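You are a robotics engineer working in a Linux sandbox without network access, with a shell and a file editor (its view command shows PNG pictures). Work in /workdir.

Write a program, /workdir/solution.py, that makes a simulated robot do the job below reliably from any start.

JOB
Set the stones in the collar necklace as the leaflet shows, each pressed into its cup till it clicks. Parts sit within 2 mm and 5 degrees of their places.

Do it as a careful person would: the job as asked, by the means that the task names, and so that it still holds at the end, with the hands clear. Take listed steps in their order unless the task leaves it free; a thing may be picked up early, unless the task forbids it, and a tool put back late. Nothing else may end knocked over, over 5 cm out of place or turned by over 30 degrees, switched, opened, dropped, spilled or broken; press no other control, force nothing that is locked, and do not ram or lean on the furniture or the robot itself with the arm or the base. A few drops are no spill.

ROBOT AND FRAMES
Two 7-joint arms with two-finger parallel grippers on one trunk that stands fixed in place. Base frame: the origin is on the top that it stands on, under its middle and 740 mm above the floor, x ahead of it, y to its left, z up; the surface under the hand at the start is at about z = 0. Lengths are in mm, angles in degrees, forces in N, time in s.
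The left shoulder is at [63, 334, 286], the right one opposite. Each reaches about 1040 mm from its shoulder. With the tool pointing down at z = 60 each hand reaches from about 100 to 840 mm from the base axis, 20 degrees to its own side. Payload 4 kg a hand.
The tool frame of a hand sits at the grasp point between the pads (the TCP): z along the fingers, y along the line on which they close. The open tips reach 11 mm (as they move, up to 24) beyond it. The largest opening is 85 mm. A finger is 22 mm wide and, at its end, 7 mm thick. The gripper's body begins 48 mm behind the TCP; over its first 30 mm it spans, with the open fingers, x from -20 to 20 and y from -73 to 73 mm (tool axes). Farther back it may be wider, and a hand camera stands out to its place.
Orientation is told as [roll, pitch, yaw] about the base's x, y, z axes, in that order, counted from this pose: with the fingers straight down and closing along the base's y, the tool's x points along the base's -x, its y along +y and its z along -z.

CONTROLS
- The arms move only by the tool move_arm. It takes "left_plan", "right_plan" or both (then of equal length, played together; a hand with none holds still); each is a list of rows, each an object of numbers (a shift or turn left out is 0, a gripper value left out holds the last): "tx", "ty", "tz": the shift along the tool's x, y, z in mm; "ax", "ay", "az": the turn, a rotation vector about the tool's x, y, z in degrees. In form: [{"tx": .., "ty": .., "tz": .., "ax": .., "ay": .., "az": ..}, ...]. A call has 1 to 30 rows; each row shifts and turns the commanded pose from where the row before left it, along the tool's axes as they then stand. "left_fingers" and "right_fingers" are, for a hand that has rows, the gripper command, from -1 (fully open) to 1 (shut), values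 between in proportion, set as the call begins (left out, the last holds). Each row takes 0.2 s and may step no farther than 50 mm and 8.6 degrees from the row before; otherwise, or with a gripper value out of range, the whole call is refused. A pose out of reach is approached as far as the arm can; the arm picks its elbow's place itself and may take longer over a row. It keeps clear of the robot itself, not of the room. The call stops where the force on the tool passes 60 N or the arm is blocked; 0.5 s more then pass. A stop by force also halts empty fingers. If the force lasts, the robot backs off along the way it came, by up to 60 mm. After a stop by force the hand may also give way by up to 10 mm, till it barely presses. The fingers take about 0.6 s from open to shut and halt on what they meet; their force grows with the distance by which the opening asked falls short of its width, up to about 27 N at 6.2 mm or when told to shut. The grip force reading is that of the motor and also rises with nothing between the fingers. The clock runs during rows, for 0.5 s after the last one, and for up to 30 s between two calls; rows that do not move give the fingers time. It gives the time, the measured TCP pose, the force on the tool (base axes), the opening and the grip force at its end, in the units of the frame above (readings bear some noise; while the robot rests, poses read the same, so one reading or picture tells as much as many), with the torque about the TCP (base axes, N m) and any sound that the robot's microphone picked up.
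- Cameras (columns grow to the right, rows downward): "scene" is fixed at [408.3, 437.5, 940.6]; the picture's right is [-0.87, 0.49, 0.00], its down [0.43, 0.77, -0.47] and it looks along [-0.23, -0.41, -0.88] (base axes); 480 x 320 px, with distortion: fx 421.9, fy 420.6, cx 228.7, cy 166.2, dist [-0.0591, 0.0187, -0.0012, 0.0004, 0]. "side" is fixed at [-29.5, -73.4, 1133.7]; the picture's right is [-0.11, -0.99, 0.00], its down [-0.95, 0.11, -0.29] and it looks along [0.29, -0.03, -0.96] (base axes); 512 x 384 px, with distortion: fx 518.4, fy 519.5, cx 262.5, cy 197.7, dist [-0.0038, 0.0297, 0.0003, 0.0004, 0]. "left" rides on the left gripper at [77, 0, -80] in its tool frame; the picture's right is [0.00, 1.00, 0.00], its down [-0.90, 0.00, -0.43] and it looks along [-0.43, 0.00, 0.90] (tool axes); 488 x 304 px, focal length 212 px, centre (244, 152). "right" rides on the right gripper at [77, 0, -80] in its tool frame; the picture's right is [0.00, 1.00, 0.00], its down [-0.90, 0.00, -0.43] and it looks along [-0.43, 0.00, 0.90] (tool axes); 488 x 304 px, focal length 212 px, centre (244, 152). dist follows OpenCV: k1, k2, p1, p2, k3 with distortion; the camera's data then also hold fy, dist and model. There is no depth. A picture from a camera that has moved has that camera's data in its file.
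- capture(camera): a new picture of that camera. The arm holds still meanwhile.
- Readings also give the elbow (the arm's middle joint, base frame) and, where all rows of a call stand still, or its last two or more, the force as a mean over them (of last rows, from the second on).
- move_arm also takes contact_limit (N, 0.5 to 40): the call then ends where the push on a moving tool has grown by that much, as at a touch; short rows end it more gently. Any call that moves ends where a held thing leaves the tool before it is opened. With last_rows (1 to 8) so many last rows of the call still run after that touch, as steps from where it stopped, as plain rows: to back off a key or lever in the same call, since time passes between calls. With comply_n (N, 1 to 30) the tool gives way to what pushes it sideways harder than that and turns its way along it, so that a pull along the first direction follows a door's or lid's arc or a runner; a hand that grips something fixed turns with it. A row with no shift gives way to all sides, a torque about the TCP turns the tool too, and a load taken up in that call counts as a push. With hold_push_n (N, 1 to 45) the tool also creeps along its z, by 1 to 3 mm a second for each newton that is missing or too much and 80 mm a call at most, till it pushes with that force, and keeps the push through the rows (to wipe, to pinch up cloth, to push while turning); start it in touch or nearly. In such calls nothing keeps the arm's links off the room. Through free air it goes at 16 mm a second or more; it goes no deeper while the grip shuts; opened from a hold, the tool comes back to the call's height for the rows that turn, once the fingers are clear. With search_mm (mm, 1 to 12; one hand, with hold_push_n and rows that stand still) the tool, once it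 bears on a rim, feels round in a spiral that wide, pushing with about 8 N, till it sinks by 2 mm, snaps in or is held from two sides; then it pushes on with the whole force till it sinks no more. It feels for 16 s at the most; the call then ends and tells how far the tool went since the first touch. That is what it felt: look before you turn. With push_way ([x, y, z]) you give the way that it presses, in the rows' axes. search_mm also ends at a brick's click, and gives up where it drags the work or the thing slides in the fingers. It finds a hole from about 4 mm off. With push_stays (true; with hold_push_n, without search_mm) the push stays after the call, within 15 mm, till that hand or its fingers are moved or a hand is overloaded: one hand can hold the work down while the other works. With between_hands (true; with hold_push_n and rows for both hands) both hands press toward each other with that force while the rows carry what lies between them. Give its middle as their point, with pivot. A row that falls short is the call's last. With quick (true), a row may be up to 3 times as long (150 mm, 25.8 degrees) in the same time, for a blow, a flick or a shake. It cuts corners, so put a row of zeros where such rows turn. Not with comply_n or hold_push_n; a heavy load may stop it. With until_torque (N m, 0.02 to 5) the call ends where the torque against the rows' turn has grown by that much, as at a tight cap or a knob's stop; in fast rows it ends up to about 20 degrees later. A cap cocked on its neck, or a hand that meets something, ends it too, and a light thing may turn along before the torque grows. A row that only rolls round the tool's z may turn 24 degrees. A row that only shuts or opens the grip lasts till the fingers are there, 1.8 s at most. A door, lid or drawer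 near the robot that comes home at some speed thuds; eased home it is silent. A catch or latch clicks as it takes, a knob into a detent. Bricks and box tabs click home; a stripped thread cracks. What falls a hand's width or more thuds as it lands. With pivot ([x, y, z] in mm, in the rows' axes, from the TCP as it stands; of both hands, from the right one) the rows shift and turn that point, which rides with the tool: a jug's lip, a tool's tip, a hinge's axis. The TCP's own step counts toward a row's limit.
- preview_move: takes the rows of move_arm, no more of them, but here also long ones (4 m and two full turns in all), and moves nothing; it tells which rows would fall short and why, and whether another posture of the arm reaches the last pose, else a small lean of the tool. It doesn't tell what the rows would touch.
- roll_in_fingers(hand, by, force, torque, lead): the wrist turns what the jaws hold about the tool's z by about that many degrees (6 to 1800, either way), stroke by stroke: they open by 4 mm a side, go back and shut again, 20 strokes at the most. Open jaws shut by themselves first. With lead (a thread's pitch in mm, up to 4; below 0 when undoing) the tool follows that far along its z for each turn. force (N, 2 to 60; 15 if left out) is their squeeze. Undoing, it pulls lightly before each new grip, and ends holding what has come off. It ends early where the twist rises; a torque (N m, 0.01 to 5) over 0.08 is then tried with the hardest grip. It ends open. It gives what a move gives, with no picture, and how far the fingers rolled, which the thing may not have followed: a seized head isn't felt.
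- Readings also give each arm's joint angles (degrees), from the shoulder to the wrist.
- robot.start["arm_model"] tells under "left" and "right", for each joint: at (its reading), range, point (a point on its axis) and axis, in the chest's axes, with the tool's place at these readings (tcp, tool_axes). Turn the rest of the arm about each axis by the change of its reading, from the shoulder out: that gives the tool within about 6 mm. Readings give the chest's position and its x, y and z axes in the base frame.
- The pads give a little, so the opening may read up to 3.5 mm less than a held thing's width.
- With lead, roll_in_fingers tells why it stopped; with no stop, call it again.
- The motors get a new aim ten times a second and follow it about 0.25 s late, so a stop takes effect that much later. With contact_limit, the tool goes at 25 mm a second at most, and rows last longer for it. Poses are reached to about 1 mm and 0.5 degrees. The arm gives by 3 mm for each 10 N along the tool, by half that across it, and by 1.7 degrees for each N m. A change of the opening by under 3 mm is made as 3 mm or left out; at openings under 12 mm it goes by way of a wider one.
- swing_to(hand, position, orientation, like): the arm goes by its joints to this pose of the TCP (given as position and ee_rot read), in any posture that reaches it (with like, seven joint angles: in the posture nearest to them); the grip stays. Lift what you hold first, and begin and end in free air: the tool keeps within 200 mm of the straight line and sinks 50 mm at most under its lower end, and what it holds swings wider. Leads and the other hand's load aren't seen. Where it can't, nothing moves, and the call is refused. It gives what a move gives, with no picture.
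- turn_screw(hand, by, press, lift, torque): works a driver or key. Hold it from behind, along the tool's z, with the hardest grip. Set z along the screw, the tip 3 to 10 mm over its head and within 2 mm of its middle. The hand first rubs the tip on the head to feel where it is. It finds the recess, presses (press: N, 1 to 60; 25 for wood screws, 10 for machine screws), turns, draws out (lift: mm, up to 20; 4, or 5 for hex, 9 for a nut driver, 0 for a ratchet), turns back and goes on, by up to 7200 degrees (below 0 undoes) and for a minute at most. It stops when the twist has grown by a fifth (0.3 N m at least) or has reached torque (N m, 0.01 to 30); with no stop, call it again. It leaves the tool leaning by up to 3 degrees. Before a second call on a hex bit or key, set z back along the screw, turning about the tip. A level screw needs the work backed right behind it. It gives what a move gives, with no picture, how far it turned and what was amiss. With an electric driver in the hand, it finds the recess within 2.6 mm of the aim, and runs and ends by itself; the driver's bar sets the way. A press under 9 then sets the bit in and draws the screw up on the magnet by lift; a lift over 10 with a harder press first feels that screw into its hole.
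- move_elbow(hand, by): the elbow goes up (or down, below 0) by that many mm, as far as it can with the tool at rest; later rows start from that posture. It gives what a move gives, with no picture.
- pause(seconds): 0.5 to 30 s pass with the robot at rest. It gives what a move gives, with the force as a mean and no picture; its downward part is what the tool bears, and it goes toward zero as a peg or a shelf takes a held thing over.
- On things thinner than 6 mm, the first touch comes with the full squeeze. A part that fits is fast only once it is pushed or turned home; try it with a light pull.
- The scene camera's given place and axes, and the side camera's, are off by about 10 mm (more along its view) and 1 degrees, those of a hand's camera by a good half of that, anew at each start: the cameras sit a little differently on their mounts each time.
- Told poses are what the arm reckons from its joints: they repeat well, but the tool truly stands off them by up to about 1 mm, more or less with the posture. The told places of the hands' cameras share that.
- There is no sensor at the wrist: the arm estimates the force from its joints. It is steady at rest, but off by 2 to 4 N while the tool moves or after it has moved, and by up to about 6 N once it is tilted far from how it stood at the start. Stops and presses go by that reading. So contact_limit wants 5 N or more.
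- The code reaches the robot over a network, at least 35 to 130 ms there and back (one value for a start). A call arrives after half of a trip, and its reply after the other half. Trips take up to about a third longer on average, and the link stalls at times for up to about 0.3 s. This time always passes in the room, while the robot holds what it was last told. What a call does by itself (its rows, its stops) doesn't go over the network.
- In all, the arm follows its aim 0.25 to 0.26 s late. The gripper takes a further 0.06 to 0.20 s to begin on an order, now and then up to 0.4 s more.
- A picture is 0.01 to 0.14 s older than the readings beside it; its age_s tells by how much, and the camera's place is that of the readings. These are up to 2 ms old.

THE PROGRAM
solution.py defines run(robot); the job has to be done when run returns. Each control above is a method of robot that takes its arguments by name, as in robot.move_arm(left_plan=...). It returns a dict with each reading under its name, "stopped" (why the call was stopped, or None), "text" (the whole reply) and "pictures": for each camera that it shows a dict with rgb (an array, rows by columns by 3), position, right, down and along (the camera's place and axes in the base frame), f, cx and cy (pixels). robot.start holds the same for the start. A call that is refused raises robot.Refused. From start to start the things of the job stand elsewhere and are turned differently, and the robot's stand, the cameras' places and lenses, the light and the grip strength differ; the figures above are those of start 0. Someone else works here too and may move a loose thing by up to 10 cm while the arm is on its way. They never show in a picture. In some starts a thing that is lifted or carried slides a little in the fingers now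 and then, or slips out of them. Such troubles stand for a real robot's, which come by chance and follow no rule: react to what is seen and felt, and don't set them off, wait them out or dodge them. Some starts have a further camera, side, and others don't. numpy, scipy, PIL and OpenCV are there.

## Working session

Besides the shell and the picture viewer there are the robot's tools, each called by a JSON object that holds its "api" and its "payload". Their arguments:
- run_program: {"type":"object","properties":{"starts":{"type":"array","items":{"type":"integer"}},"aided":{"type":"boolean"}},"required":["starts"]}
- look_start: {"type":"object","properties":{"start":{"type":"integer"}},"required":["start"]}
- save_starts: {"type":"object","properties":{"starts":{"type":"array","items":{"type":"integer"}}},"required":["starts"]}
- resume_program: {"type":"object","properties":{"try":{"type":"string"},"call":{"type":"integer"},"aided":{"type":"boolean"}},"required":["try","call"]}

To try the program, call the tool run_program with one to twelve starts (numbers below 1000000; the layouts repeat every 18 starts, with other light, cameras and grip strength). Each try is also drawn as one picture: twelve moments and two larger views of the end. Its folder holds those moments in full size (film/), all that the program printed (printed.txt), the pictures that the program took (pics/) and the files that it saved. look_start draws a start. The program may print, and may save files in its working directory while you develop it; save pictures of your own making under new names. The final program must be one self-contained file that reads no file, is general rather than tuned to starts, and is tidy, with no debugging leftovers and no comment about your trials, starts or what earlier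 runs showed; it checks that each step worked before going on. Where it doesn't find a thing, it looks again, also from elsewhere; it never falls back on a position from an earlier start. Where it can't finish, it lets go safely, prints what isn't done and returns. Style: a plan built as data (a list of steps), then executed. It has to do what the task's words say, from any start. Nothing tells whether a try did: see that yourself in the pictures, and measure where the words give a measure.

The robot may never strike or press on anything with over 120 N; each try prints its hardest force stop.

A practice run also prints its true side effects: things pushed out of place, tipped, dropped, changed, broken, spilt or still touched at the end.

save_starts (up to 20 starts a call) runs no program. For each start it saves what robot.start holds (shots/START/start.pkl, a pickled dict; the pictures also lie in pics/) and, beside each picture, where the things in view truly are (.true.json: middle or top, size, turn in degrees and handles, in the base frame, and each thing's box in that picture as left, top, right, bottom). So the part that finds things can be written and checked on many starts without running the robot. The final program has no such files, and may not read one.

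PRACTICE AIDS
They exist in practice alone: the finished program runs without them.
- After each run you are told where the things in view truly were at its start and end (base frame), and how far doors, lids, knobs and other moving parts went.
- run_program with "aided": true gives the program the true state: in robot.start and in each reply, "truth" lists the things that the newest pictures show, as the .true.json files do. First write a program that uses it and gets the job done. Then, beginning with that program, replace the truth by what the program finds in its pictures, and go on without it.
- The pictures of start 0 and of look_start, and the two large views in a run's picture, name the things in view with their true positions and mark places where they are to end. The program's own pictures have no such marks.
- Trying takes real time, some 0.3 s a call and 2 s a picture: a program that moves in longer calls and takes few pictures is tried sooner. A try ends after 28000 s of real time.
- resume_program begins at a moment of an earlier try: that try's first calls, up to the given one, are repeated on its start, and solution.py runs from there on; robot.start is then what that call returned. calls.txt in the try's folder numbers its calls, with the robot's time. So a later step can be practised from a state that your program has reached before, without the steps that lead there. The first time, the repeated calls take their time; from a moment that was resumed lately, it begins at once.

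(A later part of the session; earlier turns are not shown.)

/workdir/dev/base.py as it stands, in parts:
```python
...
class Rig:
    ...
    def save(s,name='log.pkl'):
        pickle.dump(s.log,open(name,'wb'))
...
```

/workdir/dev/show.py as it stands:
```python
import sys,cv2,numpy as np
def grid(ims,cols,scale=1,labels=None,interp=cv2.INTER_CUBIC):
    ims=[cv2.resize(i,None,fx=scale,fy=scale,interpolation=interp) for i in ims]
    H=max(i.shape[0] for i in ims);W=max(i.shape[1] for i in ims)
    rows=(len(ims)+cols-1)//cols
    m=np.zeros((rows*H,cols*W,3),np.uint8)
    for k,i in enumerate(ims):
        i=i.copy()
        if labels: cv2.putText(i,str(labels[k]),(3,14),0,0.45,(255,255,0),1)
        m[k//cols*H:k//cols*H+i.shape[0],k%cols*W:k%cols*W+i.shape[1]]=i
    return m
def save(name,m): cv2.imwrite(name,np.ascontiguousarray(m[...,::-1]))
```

```bash
cd /workdir; d=$(ls -d runs/*_start0 | tail -1); grep -v "^go" $d/printed.txt | sed "s/J \[[^]]*\]//; s/'size': \[[^]]*\],//; s/stopped in row/STOP/; s/(left hand): the force on the tool changed.*got//" | cut -c1-200
```

```text
mat | t 6.8 [380.1, 80.4, 34.4] [-0.1, -0.1, 89.9] F [-0.9, 0.4, 0.1] gap 0.0 17.0  STOP 9  {}
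mat tilt 30 | t 13.1 [380.1, 79.3, 36.7] [0.1, 30.2, 45.2] F [-0.6, -1.3, 1.7] gap 0.0 16.8  STOP 14  {}
mat tilt 45 | t 18.9 [379.6, 80.0, 34.9] [-0.3, 45.1, 44.7] F [-0.5, 1.6, 0.4] gap 0.0 16.7  STOP 16  {}
pad | t 25.6 [352.3, -117.4, 46.2] [0.1, -0.2, 90.1] F [-0.2, 0.1, 0.2] gap 0.0 17.5  STOP 9  {}
rim | t 30.4 [249.1, -139.0, 51.2] [-0.2, 0.1, 90.1] F [-0.7, -1.2, 0.2] gap 0.0 16.3  STOP 10  {}
pin | t 35.5 [180.8, -139.6, 51.2] [0.2, -0.1, 90.1] F [0.0, 0.2, 0.0] gap 0.0 16.7  STOP 12  {}
ring | t 41.2 [351.5, -180.4, 50.3] [-0.2, 0.1, 89.6] F [-0.6, -1.0, 1.7] gap 0.0 17.0  STOP 13  {}
pearl tip 11 | t 47.2 [261.4, 86.2, 45.9] [0.3, -0.2, 39.2] F [0.7, 0.6, 1.9] gap 0.0 22.0  None {}
{'name': 'pearl stone', 'centre': [260.0, 89.0, 16.0],  'yaw': 54.0, 'tilt': 0, 'foot_top_z': [10.0, 22.0]}
pearl tip 10 | t 50.2 [259.2, 88.4, 46.0] [0.2, -0.2, 39.2] F [-0.6, 0.5, 3.6] gap 0.0 16.6  None {}
{'name': 'pearl stone', 'centre': [260.0, 89.0, 16.0],  'yaw': 56.0, 'tilt': 0, 'foot_top_z': [10.0, 22.0]}
pearl tip 9 | t 53.1 [260.0, 87.5, 45.9] [0.0, -0.2, 39.2] F [0.8, -2.0, 4.3] gap 0.0 17.1  None {}
{'name': 'pearl stone', 'centre': [260.0, 89.0, 16.0],  'yaw': 56.0, 'tilt': 0, 'foot_top_z': [10.0, 22.0]}
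pearl tip 8 | t 56.8 [260.0, 88.4, 45.9] [0.1, -0.2, 39.2] F [-0.7, -0.7, 8.7] gap 0.0 16.8  None {}
{'name': 'pearl stone', 'centre': [259.0, 89.0, 16.0],  'yaw': 56.0, 'tilt': 0, 'foot_top_z': [10.0, 22.0]}
pearl tip 7 | t 60.0 [258.5, 87.6, 45.9] [0.1, -0.2, 39.1] F [-0.9, -0.9, 9.6] gap 0.0 17.1  None {}
{'name': 'pearl stone', 'centre': [260.0, 89.0, 16.0],  'yaw': 55.0, 'tilt': 0, 'foot_top_z': [10.0, 22.0]}
pearl tip 5 | t 63.5 [258.9, 88.8, 40.4] [0.1, -0.2, 39.1] F [0.0, -1.1, 0.3] gap 13.7 27.3  None {}
{'name': 'pearl stone', 'centre': [260.0, 89.0, 16.0],  'yaw': 54.0, 'tilt': 2, 'foot_top_z': [10.0, 22.0]}
pearl tip 3.5 | t 66.4 [258.5, 88.8, 38.1] [0.1, -0.2, 39.1] F [-1.1, -0.1, 0.2] gap 13.7 26.5  None {}
{'name': 'pearl stone', 'centre': [259.0, 89.0, 16.0],  'yaw': 54.0, 'tilt': 0, 'foot_top_z': [10.0, 22.0]}
z 56.5 | t 70.2 [281.6, -89.0, 56.4] [0.1, -0.2, 45.2] F [-0.2, -1.0, 0.1] gap 13.7 27.1  None {}
    {'name': 'pearl stone', 'centre': [283.0, -89.0, 33.0],  'yaw': 60.0, 'tilt': 0, 'foot_top_z': [27.0, 39.0]}
z 55.3 | t 71.0 [281.5, -89.0, 55.4] [0.1, -0.2, 45.2] F [0.8, -1.5, -0.3] gap 13.7 27.0  None {}
    {'name': 'pearl stone', 'centre': [283.0, -89.0, 32.0],  'yaw': 60.0, 'tilt': 0, 'foot_top_z': [26.0, 38.0]}
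z 54.1 | t 71.8 [281.6, -89.2, 55.2] [0.1, -0.2, 45.2] F [0.9, -1.7, 1.2] gap 13.7 26.8  None {}
    {'name': 'pearl stone', 'centre': [283.0, -89.0, 31.0],  'yaw': 60.0, 'tilt': 0, 'foot_top_z': [25.0, 37.0]}
z 52.9 | t 72.5 [281.6, -89.3, 55.1] [0.1, -0.2, 45.2] F [0.5, -0.8, 3.9] gap 13.7 26.5  None {}
    {'name': 'pearl stone', 'centre': [283.0, -89.0, 31.0],  'yaw': 60.0, 'tilt': 0, 'foot_top_z': [25.0, 37.0]}
z 51.7 | t 73.3 [281.7, -89.4, 55.1] [0.1, -0.2, 45.2] F [0.3, -0.4, 5.9] gap 13.7 26.7  None {}
    {'name': 'pearl stone', 'centre': [283.0, -89.0, 31.0],  'yaw': 60.0, 'tilt': 0, 'foot_top_z': [25.0, 37.0]}
z 50.5 | t 74.0 [281.9, -89.7, 55.2] [0.1, -0.2, 45.2] F [0.1, 0.0, 7.7] gap 13.7 26.9  None {}
    {'name': 'pearl stone', 'centre': [283.0, -89.0, 31.0],  'yaw': 60.0, 'tilt': 0, 'foot_top_z': [25.0, 37.0]}
z 49.3 | t 74.8 [281.8, -89.6, 55.2] [-0.1, -0.2, 45.2] F [0.8, 0.2, 9.4] gap 13.7 26.6  None {}
    {'name': 'pearl stone', 'centre': [283.0, -89.0, 31.0],  'yaw': 60.0, 'tilt': 0, 'foot_top_z': [25.0, 37.0]}
z 48.1 | t 75.5 [281.8, -89.6, 55.2] [-0.1, -0.2, 45.2] F [0.2, 1.4, 13.6] gap 13.7 27.0  None {}
    {'name': 'pearl stone', 'centre': [283.0, -89.0, 31.0],  'yaw': 60.0, 'tilt': 0, 'foot_top_z': [25.0, 37.0]}
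z 46.9 | t 76.3 [281.8, -89.6, 55.1] [-0.1, -0.2, 45.2] F [-0.1, 1.9, 15.4] gap 13.7 26.5  None {}
    {'name': 'pearl stone', 'centre': [283.0, -89.0, 31.0],  'yaw': 60.0, 'tilt': 0, 'foot_top_z': [25.0, 37.0]}
z 45.7 | t 77.0 [282.0, -89.7, 54.1] [-0.1, -0.2, 45.2] F [-0.7, 3.3, 16.2] gap 13.7 26.3  None {}
    {'name': 'pearl stone', 'centre': [283.0, -89.0, 31.0],  'yaw': 60.0, 'tilt': 1, 'foot_top_z': [25.0, 37.0]}
z 44.5 | t 77.8 [282.0, -89.7, 53.2] [-0.1, 0.0, 45.2] F [-1.1, 3.1, 15.9] gap 13.7 27.1  None {}
    {'name': 'pearl stone', 'centre': [283.0, -89.0, 31.0],  'yaw': 60.0, 'tilt': 1, 'foot_top_z': [25.0, 37.0]}
z 43.3 | t 78.5 [281.8, -89.8, 51.7] [-0.2, -0.1, 45.2] F [-1.3, 1.4, 15.8] gap 13.7 26.9  None {}
    {'name': 'pearl stone', 'centre': [283.0, -89.0, 31.0],  'yaw': 60.0, 'tilt': 1, 'foot_top_z': [25.0, 37.0]}
z 42.1 | t 79.3 [281.8, -89.8, 51.6] [-0.2, -0.1, 45.2] F [-1.5, 1.8, 16.9] gap 13.7 26.4  None {}
    {'name': 'pearl stone', 'centre': [283.0, -89.0, 31.0],  'yaw': 60.0, 'tilt': 1, 'foot_top_z': [25.0, 37.0]}
grip 26 | t 80.7 [281.6, -89.3, 51.7] [-0.1, -0.1, 45.2] F [-0.2, -1.0, -0.8] gap 26.4 0.0  None {}
{'name': 'pearl stone', 'centre': [283.0, -89.0, 31.0],  'yaw': 60.0, 'tilt': 0, 'foot_top_z': [25.0, 37.0]}
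hex tip 11 | t 86.7 [282.6, 144.9, 46.1] [0.3, -0.1, 67.0] F [-1.0, -0.2, 1.3] gap 0.0 22.0  None {}
{'name': 'hexagon stone', 'centre': [281.0, 147.0, 16.0],  'yaw': -85.0, 'tilt': 0, 'foot_top_z': [10.0, 22.0]}
hex tip 10 | t 90.0 [280.5, 146.2, 46.1] [-0.3, 0.0, 67.0] F [0.4, -0.2, 1.8] gap 0.0 22.0  None {}
{'name': 'hexagon stone', 'centre': [280.0, 147.0, 16.0],  'yaw': -83.0, 'tilt': 0, 'foot_top_z': [10.0, 22.0]}
hex tip 9 | t 93.2 [279.1, 146.6, 45.9] [0.2, 0.0, 67.0] F [-0.7, 0.5, 5.2] gap 0.0 17.0  None {}
{'name': 'hexagon stone', 'centre': [279.0, 147.0, 16.0],  'yaw': -83.0, 'tilt': 0, 'foot_top_z': [10.0, 22.0]}
hex tip 8 | t 96.5 [278.9, 146.6, 45.9] [0.0, 0.0, 67.0] F [-1.3, -0.6, 8.4] gap 0.0 17.3  None {}
{'name': 'hexagon stone', 'centre': [281.0, 147.0, 16.0],  'yaw': -82.0, 'tilt': 0, 'foot_top_z': [10.0, 22.0]}
hex tip 7 | t 99.8 [280.9, 146.4, 46.0] [-0.1, 0.0, 67.1] F [-0.6, 1.5, 10.3] gap 0.0 17.1  None {}
{'name': 'hexagon stone', 'centre': [280.0, 147.0, 16.0],  'yaw': -83.0, 'tilt': 0, 'foot_top_z': [10.0, 22.0]}
hex tip 5 | t 103.3 [278.8, 147.5, 40.2] [0.0, 0.0, 67.1] F [-0.1, -0.6, 0.4] gap 17.9 26.6  None {}
{'name': 'hexagon stone', 'centre': [279.0, 147.0, 16.0],  'yaw': -83.0, 'tilt': 1, 'foot_top_z': [10.0, 22.0]}
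hex tip 3.5 | t 106.2 [277.9, 146.9, 38.2] [0.0, 0.0, 67.0] F [-0.6, -0.3, -0.6] gap 17.9 26.3  None {}
{'name': 'hexagon stone', 'centre': [278.0, 147.0, 16.0],  'yaw': -83.0, 'tilt': 0, 'foot_top_z': [10.0, 22.0]}
z 56.5 | t 110.7 [219.8, -118.6, 57.1] [0.2, 0.0, 60.1] F [-0.2, 0.1, 0.1] gap 17.9 26.9  None {}
    {'name': 'hexagon stone', 'centre': [220.0, -119.0, 35.0],  'yaw': -90.0, 'tilt': 0, 'foot_top_z': [29.0, 41.0]}
z 55.3 | t 111.5 [219.9, -118.6, 55.9] [0.2, 0.0, 60.1] F [-0.7, -0.5, -0.6] gap 17.9 27.1  None {}
    {'name': 'hexagon stone', 'centre': [220.0, -119.0, 34.0],  'yaw': -90.0, 'tilt': 0, 'foot_top_z': [28.0, 40.0]}
z 54.1 | t 112.2 [220.4, -118.4, 54.8] [0.2, -0.1, 60.1] F [0.1, -0.7, 0.8] gap 17.9 26.8  None {}
    {'name': 'hexagon stone', 'centre': [221.0, -118.0, 32.0],  'yaw': -90.0, 'tilt': 0, 'foot_top_z': [26.0, 38.0]}
z 52.9 | t 113.0 [220.3, -118.4, 53.7] [0.2, 0.0, 60.1] F [-0.7, -0.9, 1.5] gap 17.9 26.9  None {}
    {'name': 'hexagon stone', 'centre': [221.0, -118.0, 31.0],  'yaw': -90.0, 'tilt': 0, 'foot_top_z': [25.0, 38.0]}
z 51.7 | t 113.8 [220.4, -118.5, 53.6] [0.2, 0.0, 60.1] F [-0.9, -0.4, 4.8] gap 17.9 26.9  None {}
    {'name': 'hexagon stone', 'centre': [221.0, -119.0, 31.0],  'yaw': -90.0, 'tilt': 0, 'foot_top_z': [25.0, 37.0]}
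z 50.5 | t 114.5 [220.5, -118.5, 53.5] [0.2, 0.0, 60.1] F [-1.2, 0.4, 6.9] gap 17.9 27.2  None {}
    {'name': 'hexagon stone', 'centre': [221.0, -119.0, 31.0],  'yaw': -90.0, 'tilt': 0, 'foot_top_z': [25.0, 37.0]}
z 49.3 | t 115.3 [220.5, -118.6, 53.5] [0.1, 0.0, 60.1] F [-1.5, 1.2, 9.2] gap 17.9 26.9  None {}
    {'name': 'hexagon stone', 'centre': [221.0, -119.0, 31.0],  'yaw': -90.0, 'tilt': 0, 'foot_top_z': [25.0, 37.0]}
z 48.1 | t 116.0 [220.5, -118.6, 53.4] [0.1, 0.0, 60.1] F [-1.7, 1.9, 11.2] gap 17.9 26.6  None {}
    {'name': 'hexagon stone', 'centre': [221.0, -119.0, 31.0],  'yaw': -90.0, 'tilt': 0, 'foot_top_z': [25.0, 37.0]}
z 46.9 | t 116.8 [220.5, -118.6, 53.4] [0.1, 0.0, 60.1] F [-1.8, 2.7, 13.1] gap 17.9 27.0  None {}
    {'name': 'hexagon stone', 'centre': [221.0, -119.0, 31.0],  'yaw': -90.0, 'tilt': 0, 'foot_top_z': [25.0, 37.0]}
z 45.7 | t 117.5 [220.6, -118.6, 53.3] [0.1, 0.1, 60.1] F [-2.3, 3.0, 15.0] gap 17.9 26.8  None {}
    {'name': 'hexagon stone', 'centre': [221.0, -119.0, 31.0],  'yaw': -90.0, 'tilt': 0, 'foot_top_z': [25.0, 37.0]}
z 44.5 | t 118.3 [220.4, -118.7, 53.2] [0.1, 0.1, 60.1] F [-2.5, 4.2, 18.5] gap 17.9 27.0  None {}
    {'name': 'hexagon stone', 'centre': [221.0, -119.0, 31.0],  'yaw': -90.0, 'tilt': 1, 'foot_top_z': [25.0, 37.0]}
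z 43.3 | t 119.0 [220.6, -118.3, 51.3] [0.1, 0.0, 60.1] F [-1.9, 4.5, 16.4] gap 17.9 26.8  None {'heard': 'snap'}
    {'name': 'hexagon stone', 'centre': [221.0, -118.0, 30.0],  'yaw': -90.0, 'tilt': 0, 'foot_top_z': [24.0, 36.0]}
grip 26 | t 120.5 [220.5, -118.3, 51.2] [0.1, -0.1, 60.1] F [-0.4, -1.5, -0.4] gap 26.0 0.1  None {}
{'name': 'hexagon stone', 'centre': [221.0, -118.0, 30.0],  'yaw': -90.0, 'tilt': 0, 'foot_top_z': [24.0, 36.0]}
```

```bash
cd /workdir; grep -n "199\. 210" -A3 runs/006_start0/printed.txt | cut -c1-520 | head -8; grep "n=35" runs/005_start0/printed.txt | head -1 | cut -c1-200
cat > dev/t3.py <<'E'
import sys; sys.path.insert(0,'dev')
from neck1 import *
ims=[]
for s in range(18):
    d=pickle.load(open(f'shots/{s}/start.pkl','rb'))
    p=max([d['pictures'][c] for c in ('scene','side')],key=lambda p:-p['along'][2])
    X,Y=np.meshgrid(np.arange(560,-60,-2.),np.arange(420,-620,-2.),indexing='ij')
    P=np.stack([X,Y,X*0+15],-1)-p['position'];z=P@p['along']
    q=np.stack([P@p['right']/z,P@p['down']/z],-1);r2=(q**2).sum(-1,keepdims=True);q=q*(1+p['dist'][0]*r2+p['dist'][1]*r2**2)
    ims.append(cv2.remap(p['rgb'],(q[...,0]*p['f']+p['cx']).astype('f4'),(q[...,1]*p['fy']+p['cy']).astype('f4'),cv2.INTER_CUBIC))
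save('dev/a.png',grid(ims,4,.9,list(range(18))))
E
python3 dev/t3.py
```

```text
36:go [199. 210. 150.] | t 103.8 [201.1, 211.0, 148.7] [0.5, -0.6, 129.9] F [-0.5, -0.4, -1.0] gap 38.0 0.1 J [28, 0, -11, 142, -1, 38, 12] None {'stops so far': '3, the hardest at 60 N'}
37:go [199. 210.  56.] | t 105.2 [200.5, 210.3, 124.9] [-0.1, -0.5, 129.7] F [0.0, 0.2, 1.1] gap 38.0 0.0 J [11, 6, -32, 145, 6, 31, 3] None {'left hand out of reach, approached as far as the arm can': 'row 1 (row 1: joint 4 at its end (1 is at the shoulder); short by 7.0 mm and 0.0 degrees)', 'stops so far': '3, the hardest at 60 N'}
38:go [199. 210.  39.] | t 106.0 [200.4, 210.5, 122.7] [-0.1, -0.5, 129.8] F [-0.4, -0.5, 0.2] gap 38.0 0.1 J [2, 7, -41, 145, 10, 30, -1] None {'left hand out of reach, approached as far as the arm can': 'row 1 (row 1: joint 4 at its end (1 is at the shoulder); short by 7.0 mm and 0.0 degrees)', 'stops so far': '3, the hardest at 60 N'}
39-grip 0 | t 107.1 [200.4, 210.6, 122.6] [0.4, -0.3, 129.8] F [-0.2, -0.2, 0.0] gap 0.0 19.9 J [1, 7, -41, 145, 8, 30, 1] None {'stops so far': '3, the hardest at 60 N'}
40-go [400. -60. 300.] | t 109.8 [402.2, -57.9, 300.6] [0.3, 0.1, 90.4] F [-0.1, 0.6, -0.2] gap 0.0 20.5 J [24, 36, -47, 67, 26, 86, 22] None {'stops so far': '3, the hardest at 60 N'}
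41-go [435.1 -12.7 276. ] | t 111.3 [440.0, -22.5, 274.2] [92.6, -1.0, 25.3] F [7.1, -17.8, -4.6] gap 85.2 0.8 J [-7, 57, -16, 92, -65, 94, -124] None {'stops so far': '3, the hardest at 60 N'}
--
45:go [199. 210.  39.] | t 129.9 [197.9, 210.9, 126.8] [0.0, -0.6, 130.7] F [-0.2, -1.2, -0.2] gap 0.0 19.9 J [10, 5, -32, 145, 5, 32, 3] None {'left hand out of reach, approached as far as the arm can': 'row 17 (row 17: joint 4 at its end (1 is at the shoulder); short by 20.0 mm and 0.0 degrees)', 'stops so far': '4, the hardest at 60 N'}
go [ 300 -100  150] n=35 rt=8.4 | t 54.9 [301.2, -99.3, 149.5] [0.4, 0.0, 65.8] F [-0.6, 0.4, -0.6] gap 85.2 0.0 J [28.6, 87.7, -117.4, 89.1, -92.6, -117.4, 175.2] None [] {}
```

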